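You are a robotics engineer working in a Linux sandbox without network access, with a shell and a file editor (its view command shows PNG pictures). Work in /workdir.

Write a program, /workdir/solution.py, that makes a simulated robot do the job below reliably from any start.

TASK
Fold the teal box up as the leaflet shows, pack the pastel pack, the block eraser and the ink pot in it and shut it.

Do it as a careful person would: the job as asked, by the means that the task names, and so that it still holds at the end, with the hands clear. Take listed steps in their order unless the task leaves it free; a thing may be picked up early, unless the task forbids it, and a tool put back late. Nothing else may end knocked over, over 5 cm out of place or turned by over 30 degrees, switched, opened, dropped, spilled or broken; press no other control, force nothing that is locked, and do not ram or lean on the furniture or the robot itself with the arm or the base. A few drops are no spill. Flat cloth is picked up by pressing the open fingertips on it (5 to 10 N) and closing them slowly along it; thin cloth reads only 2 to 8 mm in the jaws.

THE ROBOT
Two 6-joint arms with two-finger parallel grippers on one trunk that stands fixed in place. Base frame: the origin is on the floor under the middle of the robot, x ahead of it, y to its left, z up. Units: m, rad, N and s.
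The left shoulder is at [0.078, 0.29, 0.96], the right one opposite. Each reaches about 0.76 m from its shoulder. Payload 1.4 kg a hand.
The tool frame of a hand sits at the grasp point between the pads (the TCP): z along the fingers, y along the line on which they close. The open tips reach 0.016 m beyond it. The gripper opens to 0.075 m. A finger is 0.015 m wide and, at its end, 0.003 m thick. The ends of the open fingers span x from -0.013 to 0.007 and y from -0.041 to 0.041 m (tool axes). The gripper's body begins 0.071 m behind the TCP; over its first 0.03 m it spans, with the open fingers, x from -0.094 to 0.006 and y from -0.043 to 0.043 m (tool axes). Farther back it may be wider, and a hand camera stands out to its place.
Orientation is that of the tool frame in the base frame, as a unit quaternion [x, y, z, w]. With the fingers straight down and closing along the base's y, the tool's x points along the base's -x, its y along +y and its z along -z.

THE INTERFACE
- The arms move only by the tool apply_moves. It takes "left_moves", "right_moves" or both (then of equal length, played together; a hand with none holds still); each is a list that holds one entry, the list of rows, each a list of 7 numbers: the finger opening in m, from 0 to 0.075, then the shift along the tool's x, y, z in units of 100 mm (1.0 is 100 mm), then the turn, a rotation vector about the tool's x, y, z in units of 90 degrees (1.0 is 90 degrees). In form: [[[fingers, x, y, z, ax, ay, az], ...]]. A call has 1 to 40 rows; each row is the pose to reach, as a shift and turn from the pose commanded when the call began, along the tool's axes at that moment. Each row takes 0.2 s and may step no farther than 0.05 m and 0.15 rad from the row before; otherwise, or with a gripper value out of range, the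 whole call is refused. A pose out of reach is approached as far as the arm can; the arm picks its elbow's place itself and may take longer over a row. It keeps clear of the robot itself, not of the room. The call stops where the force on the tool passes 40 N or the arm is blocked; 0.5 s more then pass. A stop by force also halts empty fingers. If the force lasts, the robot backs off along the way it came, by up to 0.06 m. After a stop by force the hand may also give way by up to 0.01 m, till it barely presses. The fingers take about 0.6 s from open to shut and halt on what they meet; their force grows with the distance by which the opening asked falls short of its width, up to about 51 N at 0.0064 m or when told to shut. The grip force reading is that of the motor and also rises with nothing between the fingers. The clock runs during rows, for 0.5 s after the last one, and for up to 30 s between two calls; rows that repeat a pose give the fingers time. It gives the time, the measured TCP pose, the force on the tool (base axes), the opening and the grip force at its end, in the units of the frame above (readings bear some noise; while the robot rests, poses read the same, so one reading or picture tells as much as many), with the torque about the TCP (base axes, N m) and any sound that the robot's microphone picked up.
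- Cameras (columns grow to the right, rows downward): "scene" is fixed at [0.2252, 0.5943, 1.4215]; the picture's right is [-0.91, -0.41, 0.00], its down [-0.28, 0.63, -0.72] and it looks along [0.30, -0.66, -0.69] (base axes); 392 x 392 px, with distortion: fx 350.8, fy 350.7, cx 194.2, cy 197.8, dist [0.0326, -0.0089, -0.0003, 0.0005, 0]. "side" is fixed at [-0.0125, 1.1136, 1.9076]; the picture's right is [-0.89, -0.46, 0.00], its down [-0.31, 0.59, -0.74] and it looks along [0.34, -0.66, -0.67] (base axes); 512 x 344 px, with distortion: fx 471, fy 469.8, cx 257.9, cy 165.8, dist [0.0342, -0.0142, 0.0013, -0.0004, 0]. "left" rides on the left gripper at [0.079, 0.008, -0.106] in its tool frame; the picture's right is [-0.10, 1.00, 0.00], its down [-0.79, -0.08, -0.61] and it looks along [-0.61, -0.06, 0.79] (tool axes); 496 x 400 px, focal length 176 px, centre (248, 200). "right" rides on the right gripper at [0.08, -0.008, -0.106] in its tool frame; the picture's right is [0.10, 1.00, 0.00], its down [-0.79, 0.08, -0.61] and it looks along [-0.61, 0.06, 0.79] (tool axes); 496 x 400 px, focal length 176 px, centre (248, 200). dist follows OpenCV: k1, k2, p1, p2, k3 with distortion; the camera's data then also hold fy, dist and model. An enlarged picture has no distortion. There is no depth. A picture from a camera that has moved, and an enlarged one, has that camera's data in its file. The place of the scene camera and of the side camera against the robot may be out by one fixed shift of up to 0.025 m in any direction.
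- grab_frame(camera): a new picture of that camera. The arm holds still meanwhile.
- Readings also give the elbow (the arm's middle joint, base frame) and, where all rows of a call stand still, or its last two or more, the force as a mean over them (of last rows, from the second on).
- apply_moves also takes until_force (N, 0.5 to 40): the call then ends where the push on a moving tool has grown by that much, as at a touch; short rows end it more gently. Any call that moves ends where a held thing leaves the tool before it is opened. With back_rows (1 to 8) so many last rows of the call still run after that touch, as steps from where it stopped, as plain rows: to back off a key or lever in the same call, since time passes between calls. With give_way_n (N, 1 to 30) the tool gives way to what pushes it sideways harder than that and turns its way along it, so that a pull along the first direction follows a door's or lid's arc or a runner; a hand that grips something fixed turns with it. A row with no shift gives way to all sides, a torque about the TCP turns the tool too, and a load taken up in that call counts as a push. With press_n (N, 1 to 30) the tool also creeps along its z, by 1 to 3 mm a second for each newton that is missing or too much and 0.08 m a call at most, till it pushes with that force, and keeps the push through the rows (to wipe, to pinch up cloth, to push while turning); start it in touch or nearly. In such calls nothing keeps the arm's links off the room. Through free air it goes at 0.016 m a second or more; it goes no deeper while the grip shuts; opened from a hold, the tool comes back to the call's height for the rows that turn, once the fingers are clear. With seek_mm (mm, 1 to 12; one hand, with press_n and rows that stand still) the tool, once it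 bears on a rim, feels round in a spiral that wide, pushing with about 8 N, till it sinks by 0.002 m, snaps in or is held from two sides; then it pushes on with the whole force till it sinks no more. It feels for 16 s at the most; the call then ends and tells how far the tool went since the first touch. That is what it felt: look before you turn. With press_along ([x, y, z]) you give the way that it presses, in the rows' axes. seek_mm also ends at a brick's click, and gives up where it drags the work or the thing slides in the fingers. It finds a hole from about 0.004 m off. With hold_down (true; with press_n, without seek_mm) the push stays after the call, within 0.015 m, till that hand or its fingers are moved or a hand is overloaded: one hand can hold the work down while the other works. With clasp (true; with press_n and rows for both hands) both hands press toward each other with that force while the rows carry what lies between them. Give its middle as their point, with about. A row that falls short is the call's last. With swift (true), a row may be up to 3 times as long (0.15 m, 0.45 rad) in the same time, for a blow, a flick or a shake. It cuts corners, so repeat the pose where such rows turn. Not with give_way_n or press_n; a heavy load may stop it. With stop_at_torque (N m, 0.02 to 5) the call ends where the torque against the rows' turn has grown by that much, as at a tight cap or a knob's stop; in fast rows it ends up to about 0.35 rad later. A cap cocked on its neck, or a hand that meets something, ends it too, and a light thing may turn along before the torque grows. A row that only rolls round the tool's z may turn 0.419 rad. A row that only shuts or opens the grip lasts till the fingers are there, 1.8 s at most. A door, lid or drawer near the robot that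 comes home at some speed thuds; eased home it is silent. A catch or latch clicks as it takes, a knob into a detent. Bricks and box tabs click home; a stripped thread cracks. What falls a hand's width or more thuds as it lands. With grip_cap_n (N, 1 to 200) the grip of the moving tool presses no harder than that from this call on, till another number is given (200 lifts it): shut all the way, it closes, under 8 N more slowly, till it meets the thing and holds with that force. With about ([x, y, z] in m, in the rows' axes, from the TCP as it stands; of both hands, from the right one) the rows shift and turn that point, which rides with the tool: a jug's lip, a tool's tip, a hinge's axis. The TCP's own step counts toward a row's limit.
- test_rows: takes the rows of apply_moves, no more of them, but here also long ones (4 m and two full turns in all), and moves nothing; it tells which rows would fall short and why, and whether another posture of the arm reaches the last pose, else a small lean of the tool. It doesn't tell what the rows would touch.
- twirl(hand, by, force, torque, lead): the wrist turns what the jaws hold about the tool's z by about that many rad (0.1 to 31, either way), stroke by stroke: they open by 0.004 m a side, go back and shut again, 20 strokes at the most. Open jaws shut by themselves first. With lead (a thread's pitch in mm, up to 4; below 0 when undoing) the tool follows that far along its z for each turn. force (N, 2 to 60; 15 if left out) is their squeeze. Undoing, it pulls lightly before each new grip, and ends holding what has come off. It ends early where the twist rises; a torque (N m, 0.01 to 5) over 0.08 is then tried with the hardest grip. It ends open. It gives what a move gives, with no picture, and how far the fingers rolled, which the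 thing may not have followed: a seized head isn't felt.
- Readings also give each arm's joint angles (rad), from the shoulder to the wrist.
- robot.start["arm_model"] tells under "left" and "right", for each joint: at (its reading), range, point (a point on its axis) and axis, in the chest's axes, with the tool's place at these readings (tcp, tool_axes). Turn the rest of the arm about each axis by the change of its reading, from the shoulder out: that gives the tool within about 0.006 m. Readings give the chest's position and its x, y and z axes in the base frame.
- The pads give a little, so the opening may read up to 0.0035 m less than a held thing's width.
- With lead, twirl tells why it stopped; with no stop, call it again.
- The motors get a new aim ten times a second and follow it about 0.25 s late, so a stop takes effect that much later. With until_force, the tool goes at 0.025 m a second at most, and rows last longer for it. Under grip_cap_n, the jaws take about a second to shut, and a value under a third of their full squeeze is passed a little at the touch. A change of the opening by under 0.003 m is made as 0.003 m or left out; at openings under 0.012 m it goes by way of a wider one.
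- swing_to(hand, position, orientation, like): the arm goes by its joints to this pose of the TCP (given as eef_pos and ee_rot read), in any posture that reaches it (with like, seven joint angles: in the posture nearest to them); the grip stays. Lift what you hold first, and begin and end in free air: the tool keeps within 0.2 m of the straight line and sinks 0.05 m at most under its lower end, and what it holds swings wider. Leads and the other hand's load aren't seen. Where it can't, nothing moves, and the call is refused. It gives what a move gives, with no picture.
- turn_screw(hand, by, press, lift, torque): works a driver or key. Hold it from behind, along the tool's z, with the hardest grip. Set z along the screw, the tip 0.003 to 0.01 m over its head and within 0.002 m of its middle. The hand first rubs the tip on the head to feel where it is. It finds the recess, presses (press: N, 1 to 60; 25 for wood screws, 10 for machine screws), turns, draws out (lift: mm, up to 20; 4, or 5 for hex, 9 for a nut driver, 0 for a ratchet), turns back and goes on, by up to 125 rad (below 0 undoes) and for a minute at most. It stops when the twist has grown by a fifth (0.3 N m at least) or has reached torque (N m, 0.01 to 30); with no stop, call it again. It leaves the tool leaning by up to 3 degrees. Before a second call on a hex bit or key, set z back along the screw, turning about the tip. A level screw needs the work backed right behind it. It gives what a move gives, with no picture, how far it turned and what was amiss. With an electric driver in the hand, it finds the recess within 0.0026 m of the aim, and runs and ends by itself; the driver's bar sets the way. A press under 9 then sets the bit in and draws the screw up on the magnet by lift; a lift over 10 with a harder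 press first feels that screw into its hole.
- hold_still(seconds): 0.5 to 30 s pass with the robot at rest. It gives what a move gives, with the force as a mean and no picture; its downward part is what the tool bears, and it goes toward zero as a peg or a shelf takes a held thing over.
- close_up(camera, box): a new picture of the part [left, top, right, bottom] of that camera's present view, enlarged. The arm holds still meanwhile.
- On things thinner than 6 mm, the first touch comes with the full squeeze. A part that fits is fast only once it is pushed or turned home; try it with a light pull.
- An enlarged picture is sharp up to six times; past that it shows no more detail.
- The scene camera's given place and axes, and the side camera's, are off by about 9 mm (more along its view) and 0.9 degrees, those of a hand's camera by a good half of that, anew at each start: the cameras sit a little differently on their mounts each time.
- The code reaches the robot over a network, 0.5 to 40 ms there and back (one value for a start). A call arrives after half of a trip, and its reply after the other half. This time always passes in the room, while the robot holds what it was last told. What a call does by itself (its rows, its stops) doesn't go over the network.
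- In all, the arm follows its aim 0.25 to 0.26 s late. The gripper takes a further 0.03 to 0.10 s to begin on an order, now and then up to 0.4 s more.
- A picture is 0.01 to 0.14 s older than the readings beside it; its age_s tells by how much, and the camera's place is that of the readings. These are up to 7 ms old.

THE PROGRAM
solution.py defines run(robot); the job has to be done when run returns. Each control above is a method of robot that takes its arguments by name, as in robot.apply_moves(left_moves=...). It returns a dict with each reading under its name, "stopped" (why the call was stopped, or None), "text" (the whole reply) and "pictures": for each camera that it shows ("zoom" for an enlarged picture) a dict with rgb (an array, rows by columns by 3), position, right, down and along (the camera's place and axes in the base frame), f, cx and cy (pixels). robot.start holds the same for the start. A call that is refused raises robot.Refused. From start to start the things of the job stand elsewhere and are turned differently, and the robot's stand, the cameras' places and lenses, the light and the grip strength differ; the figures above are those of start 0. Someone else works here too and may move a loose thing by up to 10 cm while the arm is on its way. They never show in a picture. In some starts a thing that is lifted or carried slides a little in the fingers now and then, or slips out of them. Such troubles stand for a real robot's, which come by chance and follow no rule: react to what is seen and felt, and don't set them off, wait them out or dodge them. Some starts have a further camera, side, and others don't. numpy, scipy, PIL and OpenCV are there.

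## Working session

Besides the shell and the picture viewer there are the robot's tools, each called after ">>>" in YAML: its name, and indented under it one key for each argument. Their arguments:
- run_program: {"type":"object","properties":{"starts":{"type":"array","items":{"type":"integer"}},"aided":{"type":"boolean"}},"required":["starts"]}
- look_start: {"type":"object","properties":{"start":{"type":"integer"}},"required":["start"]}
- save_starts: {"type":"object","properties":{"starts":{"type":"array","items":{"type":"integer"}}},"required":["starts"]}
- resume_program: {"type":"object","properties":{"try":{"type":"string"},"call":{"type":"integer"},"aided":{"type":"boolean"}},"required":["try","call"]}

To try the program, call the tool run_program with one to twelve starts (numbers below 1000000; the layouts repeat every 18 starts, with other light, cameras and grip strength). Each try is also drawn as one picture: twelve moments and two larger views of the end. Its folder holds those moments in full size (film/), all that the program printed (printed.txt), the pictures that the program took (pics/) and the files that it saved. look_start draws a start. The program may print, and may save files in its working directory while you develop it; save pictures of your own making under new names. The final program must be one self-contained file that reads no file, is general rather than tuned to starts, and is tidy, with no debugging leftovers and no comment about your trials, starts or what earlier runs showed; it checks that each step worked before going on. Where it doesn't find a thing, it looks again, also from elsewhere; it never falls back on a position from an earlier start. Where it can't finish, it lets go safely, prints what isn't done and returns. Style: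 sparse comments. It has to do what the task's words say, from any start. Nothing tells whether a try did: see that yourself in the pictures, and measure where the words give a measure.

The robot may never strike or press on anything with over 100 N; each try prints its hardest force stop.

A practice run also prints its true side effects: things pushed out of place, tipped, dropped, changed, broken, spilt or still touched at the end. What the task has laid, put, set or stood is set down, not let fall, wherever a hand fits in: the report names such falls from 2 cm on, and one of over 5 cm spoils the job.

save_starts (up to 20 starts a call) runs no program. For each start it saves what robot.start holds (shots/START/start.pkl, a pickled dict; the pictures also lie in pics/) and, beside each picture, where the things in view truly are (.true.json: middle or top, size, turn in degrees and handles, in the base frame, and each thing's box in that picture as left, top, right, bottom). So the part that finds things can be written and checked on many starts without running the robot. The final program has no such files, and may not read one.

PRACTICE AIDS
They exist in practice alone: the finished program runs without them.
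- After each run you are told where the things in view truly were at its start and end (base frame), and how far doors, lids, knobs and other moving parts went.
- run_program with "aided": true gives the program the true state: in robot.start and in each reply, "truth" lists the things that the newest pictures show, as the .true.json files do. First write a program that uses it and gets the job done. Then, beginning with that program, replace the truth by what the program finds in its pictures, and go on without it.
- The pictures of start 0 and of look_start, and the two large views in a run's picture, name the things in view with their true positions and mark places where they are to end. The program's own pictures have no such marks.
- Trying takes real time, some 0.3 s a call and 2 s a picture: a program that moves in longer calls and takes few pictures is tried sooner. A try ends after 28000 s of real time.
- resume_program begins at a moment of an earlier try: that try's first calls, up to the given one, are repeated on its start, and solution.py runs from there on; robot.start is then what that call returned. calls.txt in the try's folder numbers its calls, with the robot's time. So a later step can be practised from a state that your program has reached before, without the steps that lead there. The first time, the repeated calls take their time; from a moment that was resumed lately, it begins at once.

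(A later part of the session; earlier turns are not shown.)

```bash
cd /workdir; ls; wc -l src/*; cat dev/b.sh; cat dev/show.sh; cat src/a_math.py src/b_model.py
```

```text
dev
pics
runs
shots
solution.py
src
start0
tmp
   62 src/a_math.py
  186 src/b_model.py
  248 src/c_arm.py
  230 src/d_cell.py
  500 src/e_job.py
   64 src/h_dev.py
 1290 total
#!/bin/bash
# b.sh experiment.py : dev build
cd /workdir && cat src/a_math.py src/b_model.py src/c_arm.py src/d_cell.py src/e_*.py src/h_dev.py $1 > solution.py && echo "run = guarded(main)" >> solution.py && python3 -c "import solution" && echo built
#!/bin/bash
for d in /workdir/runs/$1_start*; do echo "== $d"; cat $d/log.txt; done
"""Folds the teal mailer box, packs three things in it and shuts it.

Most places are given in the box's frame: origin under the middle of its floor,
U toward the lid, V to the left, UP upward. Lengths are in m, angles in degrees.
"""
import itertools
import re

import cv2
import numpy as np
from scipy.ndimage import map_coordinates
from scipy.spatial.transform import Rotation

U, V, UP = np.eye(3)
ZERO = np.zeros(3)
DOWN = np.diag([-1.0, 1.0, -1.0])


class Trouble(Exception):
    """A step can't go on as planned."""


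def vec(*values):
    return np.array(values, float)


def norm(x):
    return np.linalg.norm(x, axis=-1)


def turn(axis, degrees):
    (x, y, z), t = axis, np.radians(degrees)
    k = np.array([[0, -z, y], [z, 0, -x], [-y, x, 0]])
    return np.eye(3) + np.sin(t) * k + (1 - np.cos(t)) * k @ k


def rotvec(R):
    return Rotation.from_matrix(R).as_rotvec()


def slerp(A, B, t):
    return A @ Rotation.from_rotvec(rotvec(A.T @ B) * t).as_matrix()


def frame(R, p):
    T = np.eye(4)
    T[:3, :3], T[:3, 3] = R, p
    return T


def apply(T, points):
    return points @ T[:3, :3].T + T[:3, 3]


def bearing(x, y):
    return np.degrees(np.arctan2(y, x))


def wrap(degrees, period=360):
    return (degrees + period / 2) % period - period / 2


# ---------------------------------------------------------------- the blank

HALF = 0.0015
SIDES = {1: 'left ', -1: 'right '}
SLOT = np.array([(-60, 37.5), (-55.3, 37.5), (-55.3, 74.5), (-60, 74.5)]) / 1e3


def cut_pattern():
    """Each panel's parent, hinge (point and axis) and outline on the flat blank, in mm."""
    panels = {}
    for name, parent, u0, v0, u1, v1 in [
            ('floor', None, -64, 101.5, 64, 101.5), ('front', 'floor', -64, 102.5, -107.3, 102.5),
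            ('top', 'front', -107.3, 98.5, -113.7, 98.5), ('inner', 'top', -113.7, 98, -153.8, 98),
            ('back', 'floor', 64, 101.5, 107.3, 101.5), ('lid', 'back', 107.3, 97, 225, 97),
            ('flap', 'lid', 225, 91, 257, 80.5)]:
        panels[name] = parent, (u0, 0), -np.sign(u0) * V, [(u0, v0), (u1, v1), (u1, -v1), (u0, -v0)]
    for s, n in SIDES.items():
        for name, parent, (u, v), axis, outline in [
                ('side', 'floor', (0, 101.5), s * U, [(-60.5, 101.5), (-60.5, 145), (60.5, 145), (60.5, 101.5)]),
                ('front ear', n + 'side', (-60.5, 124), V,
                 [(-60.5, 105), (-115, 105), (-115, 133), (-95, 143), (-60.5, 143)]),
                ('back ear', n + 'side', (60.5, 124), -V,
                 [(60.5, 105), (60.5, 143), (90, 143), (108.5, 133), (108.5, 105)]),
                ('tab', 'inner', (-153.8, 56), V, [(-153.8, 39), (-156.8, 41), (-156.8, 72), (-153.8, 74)]),
                ('wing', 'lid', (170, 97), s * U,
                 [(110.7, 97), (114, 105.5), (121, 114.3), (133, 123.7), (149, 131.5), (201, 131.5), (215, 97)])]:
            panels[n + name] = parent, (u, s * v), axis, [(a, s * b) for a, b in outline]
    return panels


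def inside(points, polygon):
    edge = np.roll(polygon, -1, 0) - polygon
    normal = np.c_[-edge[:, 1], edge[:, 0]]
    return (points @ normal.T >= (normal * polygon).sum(1)).all(-1)


def anticlockwise(polygon):
    (x, y), (nx, ny) = polygon.T, np.roll(polygon, -1, 0).T
    return polygon if (x * ny - y * nx).sum() > 0 else polygon[::-1]


class Blank:
    """The jointed model of the box and the edges of it that a camera sees."""

    def __init__(self):
        panels = cut_pattern()
        self.names = list(panels)
        self.parent = {k: p[0] for k, p in panels.items()}
        self.pivot = {k: vec(*p[1], 0) / 1e3 for k, p in panels.items()}
        self.axis = {k: p[2] for k, p in panels.items()}
        self.polygon = {k: anticlockwise(np.array(p[3]) / 1e3) for k, p in panels.items()}
        slots = [('floor', anticlockwise(SLOT * [1, s])[::-1]) for s in SIDES]
        samples = []
        for name, polygon in list(self.polygon.items()) + slots:
            joined = [self.polygon[k] for k in self.names if self.parent[k] == name or self.parent[name] == k]
            for a, b in zip(polygon, np.roll(polygon, -1, 0)):
                count, along = max(1, int(norm(b - a) / 0.004)), (b - a) / norm(b - a)
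                for p in a + np.outer((np.arange(count) + 0.5) / count, b - a):
                    crease = any(inside(p + 2e-4 * vec(along[1], -along[0]), other) for other in joined)
                    samples += [[*p, 0, *along, 0, self.names.index(name), face] for face in ([0] if crease else SIDES)]
        samples = np.array(samples)
        self.point, self.along = samples[:, :3], samples[:, 3:6]
        self.owner, self.face = samples[:, 6].astype(int), samples[:, 7]

    def frames(self, angles):
        out = {'floor': frame(np.eye(3), HALF * UP)}
        for name in self.names[1:]:
            R, pivot = turn(self.axis[name], angles.get(name, 0)), self.pivot[name]
            out[name] = out[self.parent[name]] @ frame(R, pivot - R @ pivot)
        return out

    def stack(self, angles):
        return np.array(list(self.frames(angles).values()))

    def branch(self, names):
        """Which panels move with these hinges."""
        moved = set(names)
        for name in self.names:
            if self.parent[name] in moved:
                moved.add(name)
        return np.array([name in moved for name in self.names])

    def cloud(self, angles):
        T = self.stack(angles)[self.owner]
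        return np.einsum('nij,nj->ni', T[:, :3, :3], self.point) + T[:, :3, 3]

    def surface(self, angles):
        grid = np.array(list(itertools.product(np.arange(-0.15, 0.26, 0.0202), np.arange(-0.14, 0.145, 0.02), [0])))
        return np.vstack([apply(T, grid[inside(grid[:, :2], self.polygon[k])]) for k, T in self.frames(angles).items()])

    def depth(self, frames, rays, skip):
        depth = np.full(len(rays), np.inf)
        for i, (T, polygon) in enumerate(zip(frames, self.polygon.values())):
            R, t = T[:3, :3], T[:3, 3]
            normal = R[:, 2] * -np.sign(R[:, 2] @ t)
            k = (t @ normal + HALF) / np.minimum(rays @ normal, -1e-9)
            hit = inside((rays * k[:, None] - t) @ R[:, :2], polygon) & (k > 0) & (skip != i)
            depth[hit] = np.minimum(depth[hit], k[hit])
        return depth

    def outline(self, T, angles, focal):
        """Where teal ends in a view: panel, place on it, place before the camera, outward direction."""
        frames = T @ self.stack(angles)
        R = frames[self.owner, :3, :3]
        P = np.einsum('nij,nj->ni', R, self.point) + frames[self.owner, :3, 3]
        along, normal = np.einsum('nij,nj->ni', R, self.along), R[:, :, 2]
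        out, distance = np.cross(along, normal), norm(P)
        ray, pixel = P / distance[:, None], distance[:, None] / focal
        facing, cut = -(normal * ray).sum(1), self.face != 0
        own = np.where(cut, facing * self.face, abs(facing)) > 0.08
        bare = cut & (-(out * ray).sum(1) * 2 * HALF > 0.7 * pixel[:, 0])
        normal = normal * self.face[:, None]
        across = np.cross(along, ray)
        across *= (np.sign((across * np.where(bare[:, None], -normal, out)).sum(1)) / (norm(across) + 1e-9))[:, None]
        shift = HALF * np.where(cut[:, None], normal, across)
        P = P + shift
        inner, outer = ((self.depth(frames, P + k * pixel * across, self.owner) - 1) * distance for k in (-1.5, 2))
        bare &= outer > 0.002
        keep = (P[:, 2] > 0.02) & np.where(own, (inner > -0.001) & (bare | np.isinf(outer)),
                                           bare & (inner > 0.002) & np.isfinite(inner))
        local = self.point[keep] + np.einsum('nji,nj->ni', R[keep], shift[keep])
        return self.owner[keep], local, P[keep], across[keep]


class View:
    """A picture with its lens."""

    def __init__(self, picture):
        self.rgb, self.focal = picture['rgb'], picture['f']
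        self.centre = vec(picture['cx'], picture['cy']) - 0.5
        self.scale = vec(self.focal, picture.get('fy', self.focal))
        self.bend = picture.get('dist', [0, 0])
        axes = np.array([picture['right'], picture['down'], picture['along']]).T
        self.pose = frame(Rotation.from_matrix(axes).as_matrix(), picture['position'])
        self.smooth = cv2.GaussianBlur(self.rgb.astype('f4'), (0, 0), 0.6)
        self.grey = self.smooth.mean(2)
        self.tint = self.smooth[..., 1:].mean(2) - self.smooth[..., 0]
        self.teal = self.tint / (self.grey + 20)
        card = self.teal > 0.3
        level, hue = np.median([self.grey[card], self.teal[card]], 1) if card.sum() > 50 else (100, 0.5)
        self.teal += 0.5 * (0.5 - hue)
        dull = ((abs(self.teal) < 0.17) | (self.grey < 0.36 * level) & (self.teal < 0.3)).astype('u1')
        self.blocked = cv2.dilate(cv2.morphologyEx(dull, cv2.MORPH_OPEN, np.ones((5, 5))), np.ones((5, 5))) > 0

    def pixel(self, P):
        x = P[..., :2] / np.maximum(P[..., 2:], 1e-3)
        r2 = np.minimum((x * x).sum(-1, keepdims=True), 1)
        return x * (1 + self.bend[0] * r2 + self.bend[1] * r2 * r2) * self.scale + self.centre

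    def edges(self, P, across, reach):
        """Seeks the nearest end of teal across each point, within reach pixels."""
        at = self.pixel(P)
        way = self.pixel(P + 1e-4 * across) - at
        way /= norm(way)[:, None] + 1e-12
        size = np.array(self.teal.shape[::-1])
        col, row = np.clip(np.round(at).astype(int), 0, size - 1).T
        usable = (at > 3).all(1) & (at < size - 4).all(1) & ~self.blocked[row, col]
        steps = np.arange(-reach - 2, reach + 2.1, 0.5)
        lines = (at[:, None] + steps[None, :, None] * way[:, None]).transpose(2, 0, 1)[::-1]
        teal, tint = (map_coordinates(a, lines, order=1, mode='nearest') for a in (self.teal, self.tint))
        drop = tint[:, 3:-5] - tint[:, 5:-3]
        good = (teal[:, :-8] > 0.25) & (teal[:, 1:-7] - teal[:, 7:-1] > 0.25)
        good &= map_coordinates(self.blocked, lines[:, :, 4:-4], order=0, mode='nearest') == 0
        good[:, 1:-1] &= (drop[:, 1:-1] >= drop[:, :-2]) & (drop[:, 1:-1] > drop[:, 2:])
        good[:, [0, -1]] = False
        i, j = np.arange(len(at)), np.argmin(np.where(good, abs(steps[4:-4]), 1e3), 1).clip(1, drop.shape[1] - 2)
        a, b, c = drop[i, j - 1], drop[i, j], drop[i, j + 1]
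        off = steps[4:-4][j] + 0.25 * np.clip((c - a) / np.maximum(2 * b - a - c, 1e-6), -1, 1)
        return at, way, off, usable, usable & good[i, j]

    def fingertip(self, guess, reach=22, zoom=4):
        grey = cv2.GaussianBlur(self.rgb.astype('f4').max(2), (0, 0), 0.5)
        patch = cv2.getRectSubPix(grey, (2 * reach, 2 * reach), tuple(map(float, guess)))
        patch = cv2.resize(patch, None, fx=zoom, fy=zoom, interpolation=cv2.INTER_CUBIC)
        band = reach * zoom // 2
        dark, light = np.percentile(patch[-band:], 12), np.median(patch[:band])
        count, label = cv2.connectedComponents((patch < dark + min(0.5 * (light - dark), 45)).astype('u1'))
        rooted = np.bincount(label[-1], minlength=count)
        rooted[0] = 0
        rows, cols = np.nonzero(label == rooted.argmax())
        if light < 1.35 * dark + 10 or rooted.max() == 0 or rows.min() < 2:
            return None
        end = rows < rows.min() + 0.16 * band
        return guess + vec(cols[end].mean() + 0.5, rows.min()) / zoom - reach
```

```bash
cd /workdir; cat src/c_arm.py
```

```text
# ---------------------------------------------------------------- the arms

JOINTS = [0, 1, 3, 4, 5, 6]
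STIFFNESS = vec(80, 80, 80, 10, 10, 10)
FRICTION = vec(3.5, 20, 11, 14, 12, 10) / 1e3
JOLT = vec(8, 12, 18, 25, 25, 20) / 1e3
TIP = 0.016
HULL = np.array([p for box in (([-0.094, 0.006], [-0.05, 0.05], [-0.071, -0.11]), ([-0.08, -0.008], [-0.036, 0.036], [-0.16, -0.22]),
                               ([0.06, 0.1], [-0.022, 0.022], [-0.09, -0.13])) for p in itertools.product(*box)])
EASE = dict(push=ZERO, twist=ZERO, bias=np.zeros(6))


def backed(pose, depth=0.035):
    p, R = pose
    return p - depth * R[:, 2], R


def trail(poses, **options):
    return [dict(p=p, R=R, **options) for p, R in poses]


class Chain:
    """One arm's kinematics."""

    def __init__(self, model, chest):
        self.rest, self.limits, self.point, self.axis = (
            np.array(model[key])[JOINTS] for key in ('at', 'range', 'point', 'axis'))
        self.point += chest
        self.axis /= norm(self.axis)[:, None]
        self.tcp = np.array(model['tcp']) + chest
        self.tool = Rotation.from_matrix(np.array(model['tool_axes']).T).as_matrix()

    def forward(self, q):
        """The TCP's place, axes and Jacobian."""
        R, t, points, axes = np.eye(3), ZERO, [], []
        for point, axis, angle in zip(self.point, self.axis, np.degrees(q - self.rest)):
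            points.append(R @ point + t)
            axes.append(R @ axis)
            R = R @ turn(axis, angle)
            t = points[-1] - R @ point
        p = R @ self.tcp + t
        return p, R @ self.tool, np.c_[np.cross(axes, p - points), axes].T

    def inverse(self, p, R, q, margin):
        weight = vec(1, 1, 1, 0.2, 0.2, 0.2)
        for _ in range(25):
            at, axes, J = self.forward(q)
            miss = np.r_[p - at, rotvec(R @ axes.T)] * weight
            if norm(miss) < 2e-5:
                break
            J = J * weight[:, None]
            step = J.T @ np.linalg.solve(J @ J.T + 1e-4 * np.eye(6), miss)
            q, before = np.clip(q + step * min(1, 0.6 / abs(step).max()), *(self.limits + [margin, -margin]).T), q
            if abs(q - before).max() < 1e-5:
                break
        return q if norm(miss) < 1e-3 else None


class Hand:
    """One arm. Its soft joints are led by the load and the friction they have to overcome."""

    def __init__(self, cell, name, start):
        self.cell, self.name, self.side = cell, name, 1 if name == 'left' else -1
        self.chain = Chain(start['arm_model'][name], np.array(start['chest position']))
        self.read(start)
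        self.finger, self.gap, self.grip, self.adrift = 0, self.opening, None, True
        self.resume()
        self.mount = np.linalg.inv(self.sent) @ View(start['pictures'][name]).pose
        self.looked_from = np.zeros(9)

    def read(self, reply):
        R = Rotation.from_quat(reply[self.name + '_ee_rot']).as_matrix()
        self.tool = frame(R, reply[self.name + '_eef_pos'])
        self.q = np.array(reply[self.name + '_joint angles'])[JOINTS]
        exact = self.chain.inverse(self.tool[:3, 3], R, self.q, -0.1)
        self.q = self.q if exact is None else exact
        self.opening = reply[self.name + '_opening']

    def resume(self):
        """Starts afresh from where the hand is."""
        self.sent, self.told, self.aim = self.tool, self.q, self.q
        self.way, self.bias, self.push, self.twist = np.zeros(6), np.zeros(6), ZERO, ZERO

    def point(self, gap):
        """The working point: between the fingertips, or the inner face of one."""
        return vec(0, self.finger * gap / 2, TIP)

    def place(self, q, gap):
        p, R, J = self.chain.forward(q + self.cell.offset(self))
        T = np.linalg.inv(self.cell.box())
        lever = R @ self.point(gap)
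        J = np.r_[T[:3, :3] @ (J[:3] + np.cross(J[3:].T, lever).T), T[:3, :3] @ J[3:]]
        return apply(T, p + lever), T[:3, :3] @ R, J

    @property
    def at(self):
        return self.place(self.q, self.opening)[0]

    @property
    def goal(self):
        return self.place(self.aim, self.gap)[:2]

    def solve(self, p, R, gap=0, near=None, margin=0.04):
        box, offset = self.cell.box(), self.cell.offset(self)
        p, R = apply(box, p - R @ self.point(gap)), box[:3, :3] @ R
        if near is None:
            near = self.chain.rest.copy()
            near[5] = 0
            here, axes, J = self.chain.forward(near)
            shoulder = self.chain.point[0]
            swing = bearing(*(p - shoulder)[:2]) - bearing(*(here - shoulder)[:2])
            near[0] += np.radians(swing) * J[5, 0]
            near[5] = np.radians(wrap(bearing(*R[:2, 1]) - bearing(*axes[:2, 1]) - swing)) * J[5, 5]
        q = self.chain.inverse(p, R, near + offset, margin)
        return None if q is None else q - offset

    def lead(self, q, gap, bias, push, twist):
        load = self.place(q, gap)[2].T @ np.r_[push, twist] / STIFFNESS
        return np.clip(q + self.way * FRICTION + bias + load, *(self.chain.limits + [0.02, -0.02]).T)

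    def rows_for(self, stop):
        p, R = self.goal
        to, axes = self.place(stop['q'], self.gap)[:2] if 'q' in stop else (stop.get('p', p), stop.get('R', R))
        return int(np.ceil(max(stop.get('rows', 1), norm(to - p) / stop.get('pace', 0.04),
                               norm(rotvec(R.T @ axes)) / 0.135, abs(stop.get('gap', self.gap) - self.gap) / 0.026,
                               norm(stop.get('push', self.push) - self.push) / 4)))

    def expand(self, stop, count):
        """Joint commands that lead to a stop: p and R or q, gap, grip, push and twist."""
        (p, R), first, commands = self.goal, self.aim, []
        self.grip = stop.get('grip', self.grip)
        for t in np.arange(1, count + 1) / count:
            gap, *load = (old + t * (stop.get(key, old) - old) for key, old in (
                ('gap', self.gap), ('bias', self.bias), ('push', self.push), ('twist', self.twist)))
            if 'q' in stop:
                q = first + t * (stop['q'] - first)
            else:
                q = self.solve(p + t * (stop.get('p', p) - p), slerp(R, stop.get('R', R), t), gap, self.aim)
            if q is None:
                raise Trouble(f'the {self.name} hand does not reach')
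            self.way, self.aim = np.clip(self.way + (q - self.aim) / 0.003, -1, 1), q
            commands.append(np.r_[self.lead(q, gap, *load), gap if self.grip is None else self.grip])
        self.gap, (self.bias, self.push, self.twist) = gap, load
        return commands

    def strides(self, commands):
        """How many rows each command needs."""
        poses = [self.chain.forward(c[:6]) for c in [self.told] + commands]
        return [int(max(norm(b[0] - a[0]) / 0.048, norm(rotvec(a[1].T @ b[1])) / 0.144)) + 1
                for a, b in zip(poses, poses[1:])]

    def rows(self, commands):
        back, rows = np.linalg.inv(self.sent), []
        for command in commands:
            p, R, _ = self.chain.forward(command[:6])
            self.sent, self.told = frame(R, p), command[:6]
            T = back @ self.sent
            rows.append([float(np.clip(command[6], 0, 0.075)), *(T[:3, 3] * 10).tolist(),
                         *(rotvec(T[:3, :3]) * 2 / np.pi).tolist()])
        return [rows]

    def go(self, *stops, **options):
        return self.cell.play({self: stops}, **options)

    def reaches(self, poses, gap=0, margin=0.1):
        """Whether the hand can come down to the first pose and go on through the others."""
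        q = None
        for i, (p, R) in enumerate(poses):
            q = self.solve(p, R, gap, q, margin)
            if q is None or not self.clear(q) or i == 0 and self.above(p, R, gap, q, margin)[1] is None:
                return False
        return True

    def hull(self, q):
        p, R, _ = self.chain.forward(q + self.cell.offset(self))
        return p + HULL @ R.T

    def clear(self, q):
        """Whether the hand's body keeps off the table and the robot's trunk."""
        p, R, _ = self.chain.forward(q)
        x, _, z = (p + HULL @ R.T).T
        return (self.hull(q)[:, 2] > self.cell.state[2] + 0.015).all() and ((x > 0.18) | (z > 0.875)).all()

    def above(self, p, R, gap, near, margin=0.04):
        """The lowest way out of a pose that clears the box."""
        rise = max(0, self.cell.height() + 0.03 - p[2])
        home = apply(np.linalg.inv(self.cell.box()), self.chain.point[0]) - p
        for share in 0, 0.3, 0.6, 1:
            up = p + rise * (UP + share * home * [1, 1, 0] / norm(home[:2]))
            q = self.solve(up, R, gap, near, margin)
            if q is not None:
                break
        return up, q

    def leave(self):
        """Stops that take the load off and lift the hand clear."""
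        stops = [EASE] if norm(self.push) + norm(self.twist) + norm(self.bias) else []
        up, q = self.above(*self.goal, self.gap, self.aim, 0)
        return stops + [dict(p=up)] * int(q is None or norm(q - self.aim) > 0.005)

    def route(self, p, R, gap, finger=0):
        self.finger = finger
        q = self.solve(p, R, gap)
        q = None if q is None else self.above(p, R, gap, q)[1]
        if q is None:
            raise Trouble(f'the {self.name} hand does not reach')
        return self.leave() + [dict(q=q, gap=gap, grip=None), dict(p=p, R=R, pace=0.03)]

    def overhead(self, x, y):
        """The joint angles for a place high over the table, in the base frame."""
        back = np.linalg.inv(self.cell.box())
        return self.solve(apply(back, vec(x, y, 0.98)), back[:3, :3] @ DOWN)

    def parked(self):
        return self.overhead(0.28, self.side * 0.4)

    def park(self):
        if norm(self.aim - self.parked()) > 0.3:
            self.go(*self.leave(), dict(q=self.parked(), grip=None))

    def settle(self, within=0.003):
        """Works the hand onto its goal in free air."""
        for _ in range(3):
            p, _, J = self.place(self.aim, self.opening)
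            miss = self.aim - self.q
            log('  settle', self.name[0], '%.1f' % (norm(self.at - p) * 1e3), mm(miss), ints(self.way)) if D.verbose else 0  #D
            if norm(self.at - p) < within and abs(miss).max() < 0.04:
                return
            off = abs(miss) * np.maximum(norm(J[:3].T), 0.05) > within / 3
            self.bias = self.bias + 0.6 * miss * (off & (miss * self.way > 0))
            self.way = np.where(off, np.sign(miss), self.way)
            self.go(dict(q=self.aim))

    def catch_up(self, free=None, gain=0.8):
        """Leans harder on the joints that trail; along the direction free, the goal gives way instead."""
        if free is not None:
            p, R = self.goal
            q = self.solve(p + free * ((self.at - p) @ free), R, self.gap, self.aim)
            self.aim = self.aim if q is None else q
        return np.clip(self.bias + gain * (self.aim - self.q), -2.5 * JOLT, 2.5 * JOLT)

    def feel(self):
        """The push that the working point exerts, from how far the joints are held back."""
        J = self.place(self.q, self.opening)[2]
        strain = (self.told - self.q - self.way * FRICTION) / JOLT
        return np.linalg.lstsq((J[:3] / STIFFNESS / JOLT).T, strain, rcond=None)[0]
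```

```bash
cd /workdir; cat src/d_cell.py
```

```text
# ---------------------------------------------------------------- the work cell

LASTING = np.radians(vec(1.5, 2.5, 2.5, 3, 3, 3))
LOCAL = np.radians(vec(0.3, 0.5, 0.6, 1, 0.8, 0.8))


class Cell:
    """Both arms and the box, with a running estimate of the box's place and of the arms' reading errors."""

    def __init__(self, robot):
        self.robot, self.blank = robot, Blank()
        self.angles, self.leeway, self.unsure, self.clicks = {}, {}, {}, 0
        # State: box x, y, z, yaw; then each arm's lasting and local joint errors.
        self.state = np.r_[0.4, 0.1, 0.74, 0, np.zeros(24)]
        self.doubt = np.diag(np.r_[0.05, 0.05, 0.005, 0.1, LASTING, LOCAL, LASTING, LOCAL] ** 2)
        self.hands = {s: Hand(self, name.strip(), robot.start) for s, name in SIDES.items()}

    def call(self, control, **arguments):
        reply = getattr(self.robot, control)(**arguments)
        for hand in self.hands.values():
            if hand.name + '_eef_pos' in reply:
                hand.read(reply)
        self.clicks += ''.join(re.findall('heard:.*', reply['text'])).count('click')
        note(self, control, reply)  #D
        return reply

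    def box(self, state=None):
        state = self.state if state is None else state
        return frame(turn(UP, np.degrees(state[3])), state[:3])

    def errors(self, hand):
        first = 4 if hand.side > 0 else 16
        return np.arange(first, first + 6), np.arange(first + 6, first + 12)

    def offset(self, hand):
        return self.state[np.array(self.errors(hand))].sum(0)

    def unsettle(self, distance, degrees):
        """The box may have moved by about this much."""
        self.doubt[[0, 1, 3], [0, 1, 3]] += vec(distance, distance, np.radians(degrees)) ** 2

    def anchor(self, hand, q):
        """Swings a hand to these joint angles, which also makes the commanded pose known."""
        p, R, _ = hand.chain.forward(q)
        self.call('swing_to', hand=hand.name, position=p.tolist(),
                  orientation=Rotation.from_matrix(R).as_quat().tolist(), like=np.insert(q, 2, 0).tolist())
        hand.resume()
        hand.sent, hand.told, hand.adrift = frame(R, p), q, False

    def height(self):
        return max(self.blank.cloud(self.angles)[:, 2].max(), 0.06)

    def play(self, ways, **options):
        """Leads the hands through their stops, together."""
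        before = {hand: dict(vars(hand)) for hand in ways}
        commands = {hand: [] for hand in ways}
        try:
            for stops in itertools.zip_longest(*ways.values(), fillvalue={}):
                count = max(hand.rows_for(stop) for hand, stop in zip(ways, stops))
                for hand, stop in zip(ways, stops):
                    commands[hand] += hand.expand(stop, count)
        except Trouble:
            for hand in ways:
                vars(hand).update(before[hand])
            raise
        while any(commands.values()):
            splits = np.max([hand.strides(commands[hand]) for hand in ways], 0)
            for hand, c in commands.items():
                commands[hand] = [np.r_[(a + (b - a) * (i + 1) / n)[:6], b[6]]
                                  for a, b, n in zip([np.r_[hand.told, 0]] + c, c, splits) for i in range(n)]
            moves = {hand.name + '_moves': hand.rows(commands[hand][:40]) for hand in ways}
            reply, done = self.call('apply_moves', **moves, **options), 40
            slip = re.search(r'stopped in row (\d+).*held thing left', reply['text'])
            if slip:
                done = int(slip[1]) - 1
                for hand in ways:
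                    hand.sent, hand.told = hand.tool, hand.q
            elif reply['stopped'] or 'out of reach' in reply['text']:
                for hand in ways:
                    hand.resume()
                    hand.adrift = not reply['stopped']
                raise Trouble('a move was cut short')
            commands = {hand: c[done:] for hand, c in commands.items()}
        return reply

    def picture(self, camera):
        return View(self.call('grab_frame', camera=camera)['pictures'][camera])

    def camera(self, hand, x=None):
        """From the box's frame to the hand camera's; x holds a box place and joint errors."""
        x = np.r_[self.state[:4], self.offset(hand)] if x is None else x
        p, R, _ = hand.chain.forward(hand.q + x[4:10])
        return np.linalg.inv(frame(R, p) @ hand.mount) @ self.box(x)

    def calibrate(self, hand, view):
        """Shifts the camera's mount so that the open fingertips lie where they show."""
        tips = np.array([[0.006, s * 0.0396, TIP] for s in SIDES])

        def shown(shift):
            return view.pixel(apply(np.linalg.inv(hand.mount), tips - shift)).ravel()

        seen, shift = [view.fingertip(guess) for guess in shown(ZERO).reshape(2, 2)], ZERO
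        if any(tip is None for tip in seen):
            return False
        for _ in range(3):
            J = np.array([shown(shift + d) - shown(shift) for d in np.eye(3) * 1e-4]).T / 1e-4
            shift = shift + np.linalg.lstsq(J, np.ravel(seen) - shown(shift), rcond=None)[0]
        if norm(shift) > 0.02:
            return False
        hand.mount = frame(np.eye(3), shift) @ hand.mount
        return True

    def match(self, hand, view, x, doubt, angles, free, reaches, hidden=()):
        """Fits box place, joint errors (x) and the free hinges (name: doubt) to the edges in a view."""
        start = np.r_[self.state[:4], self.offset(hand), [angles.get(k, 0) for k in free]]
        x, skip = np.r_[x, start[10:]], self.blank.branch(hidden)
        prior = np.diag(np.r_[np.zeros(10), [d ** -2.0 for d in free.values()]])
        prior[:10, :10] = np.linalg.inv(doubt)
        probes = np.diag(np.r_[np.full(10, 1e-5), np.full(len(free), 1e-2)])

        def model(x):
            return self.camera(hand, x), {**angles, **dict(zip(free, x[10:]))}

        def misses(x):
            T, folds = model(x)
            P = np.einsum('nij,nj->ni', (T @ self.blank.stack(folds))[owner, :3], local)
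            return ((view.pixel(P) - goal) * way).sum(1)

        for reach in reaches:
            owner, local, P, across = self.blank.outline(*model(x), view.focal)
            at, way, off, usable, found = view.edges(P, across, reach)
            usable, found = usable & ~skip[owner], found & ~skip[owner]
            owner, local, way = owner[found], np.c_[local[found], np.ones(found.sum())], way[found]
            goal, blur = at[found] + off[found, None] * way, max(0.7, reach / 4)
            for _ in range(3):
                miss = misses(x)
                J = np.array([(misses(x + d) - miss) / d.sum() for d in probes]).T
                weight = 0.3 / (blur * (1 + (miss / blur) ** 2)) ** 2
                information = J.T @ (J * weight[:, None]) + prior
                x = x - np.linalg.solve(information, J.T @ (weight * miss) + prior @ (x - start))
        hits = int((abs(misses(x)) < 1.5).sum())
        return dict(x=x[:10], angles=model(x)[1], doubt=np.linalg.inv(information), free=list(free), hits=hits,
                    share=hits / max(usable.sum(), 1))

    def agreement(self, hand, view, x, angles):
        _, _, P, across = self.blank.outline(self.camera(hand, x), angles, view.focal)
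        _, _, off, usable, found = view.edges(P, across, 3)
        return (found * np.exp(-(off / 2) ** 2) - 0.35 * usable).sum()

    def fit(self, hand, view, wide=False):
        """The best reading of a view, with the unsure hinges anywhere between their bounds."""
        lasting, local = self.errors(hand)
        posture = np.r_[hand.q * [1, 1, 1, 1, 1, 0.5], hand.push / 15]
        kept = np.exp(-0.02 - norm(posture - hand.looked_from) / 0.8)
        self.state[local] *= kept
        self.doubt[local] *= kept
        self.doubt[:, local] *= kept
        self.doubt[local, local] += (1 - kept ** 2) * LOCAL ** 2
        hand.looked_from = posture
        pick = np.eye(28)[np.r_[0:4, lasting]] + np.r_[np.zeros((4, 28)), np.eye(28)[local]]
        doubt, ranges = pick @ self.doubt @ pick.T, self.unsure
        angles = {**self.angles, **{k: np.clip(self.angles.get(k, 0), *r) for k, r in ranges.items()}}
        folded = {k: d for k, d in self.leeway.items() if k not in ranges}
        best = self.match(hand, view, pick @ self.state, doubt, angles, folded, (12, 8, 5, 3), ranges)
        step, yaws = (0.025, (0, 0.12, -0.12, 0.25, -0.25)) if wide else (0.01, (0,))
        for yaw, way in itertools.product(yaws, (ZERO, U, -U, V, -V)):
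            if best['share'] > 0.85 and best['hits'] > 100:
                break
            x = pick @ self.state + np.r_[step * way, yaw, np.zeros(6)]
            other = self.match(hand, view, x, doubt, angles, folded, (24, 14, 8, 5, 3), ranges)
            best = max(best, other, key=lambda f: f['hits'])
        for name, (low, high) in list(ranges.items()) * min(len(ranges), 2):
            best['angles'][name] = max(np.linspace(low, high, int((high - low) / 3) + 2), key=lambda a: (
                self.agreement(hand, view, best['x'], {**best['angles'], name: a})))
        if ranges:
            best = self.match(hand, view, best['x'], doubt, best['angles'],
                              {**folded, **dict.fromkeys(ranges, 8)}, (5, 3, 3))
        return dict(best, pick=pick, before=doubt)

    def accept(self, fit):
        pick, before = fit['pick'], fit['before']
        gain = self.doubt @ pick.T @ np.linalg.inv(before)
        self.state = self.state + gain @ (fit['x'] - pick @ self.state)
        self.doubt = self.doubt - gain @ (before - fit['doubt'][:10, :10]) @ gain.T
        self.doubt = (self.doubt + self.doubt.T) / 2
        self.angles, self.unsure = fit['angles'], {}
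        self.leeway.update(zip(fit['free'], np.hypot(np.diag(fit['doubt'])[10:] ** 0.5, 1.5).clip(2, 8)))

    def expect(self, name, angle, low, high):
        """A hinge is about to move; the next look reads it anew."""
        self.angles[name], self.unsure[name] = angle, (low, high)

    def look(self, hand):
        view = self.picture(hand.name)
        seen(self, hand, view)  #D
        fit = self.fit(hand, view)
        if fit['share'] < 0.7:
            doubt = self.doubt.copy()
            self.unsettle(0.03, 10)
            moved = self.fit(hand, view, wide=True)
            fit, self.doubt = (moved, self.doubt) if moved['hits'] > 1.15 * fit['hits'] else (fit, doubt)
        report(self, hand, view, fit)  #D
        if fit['hits'] < 40 or fit['share'] < 0.6:
            raise Trouble('the box is not seen where it should be')
        self.accept(fit)
        return view

    def search(self, hand, view):
        """Seeks the box all over the table."""
        T = self.camera(hand) @ np.linalg.inv(self.box())
        votes = np.pad(np.where(view.teal > 0.3, 1, -1) * ~view.blocked, 1)
        places = np.array(list(itertools.product(np.arange(0.2, 0.65, 0.015), np.arange(-0.2, 0.4, 0.015), [self.state[2]])))
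        points, guesses = self.blank.surface(self.angles), []
        for yaw in range(-180, 180, 6):
            at = view.pixel(apply(T, places)[:, None] + points @ (T[:3, :3] @ turn(UP, yaw)).T)
            col, row = np.clip(at + 1.5, 0, np.array(votes.shape[::-1]) - 1).astype(int).T
            score = votes[row, col].sum(0)
            guesses.append((score.max(), *places[score.argmax(), :2], yaw))
        best, fits, before = max(guesses), [], self.state[:4].copy()
        self.unsettle(0.05, 8)
        for _, x, y, yaw in best, max(g for g in guesses if abs(wrap(g[3] - best[3])) > 120):
            self.state[[0, 1, 3]] = x, y, np.radians(yaw)
            fits.append((self.fit(hand, view), self.state[:4].copy()))
        fit, place = max(fits, key=lambda f: f[0]['hits'])
        good = fit['hits'] > 90 and fit['share'] > 0.65
        self.state[:4] = place if good else before
        if good:
            self.accept(fit)
        report(self, hand, view, fit)  #D
        return good
```

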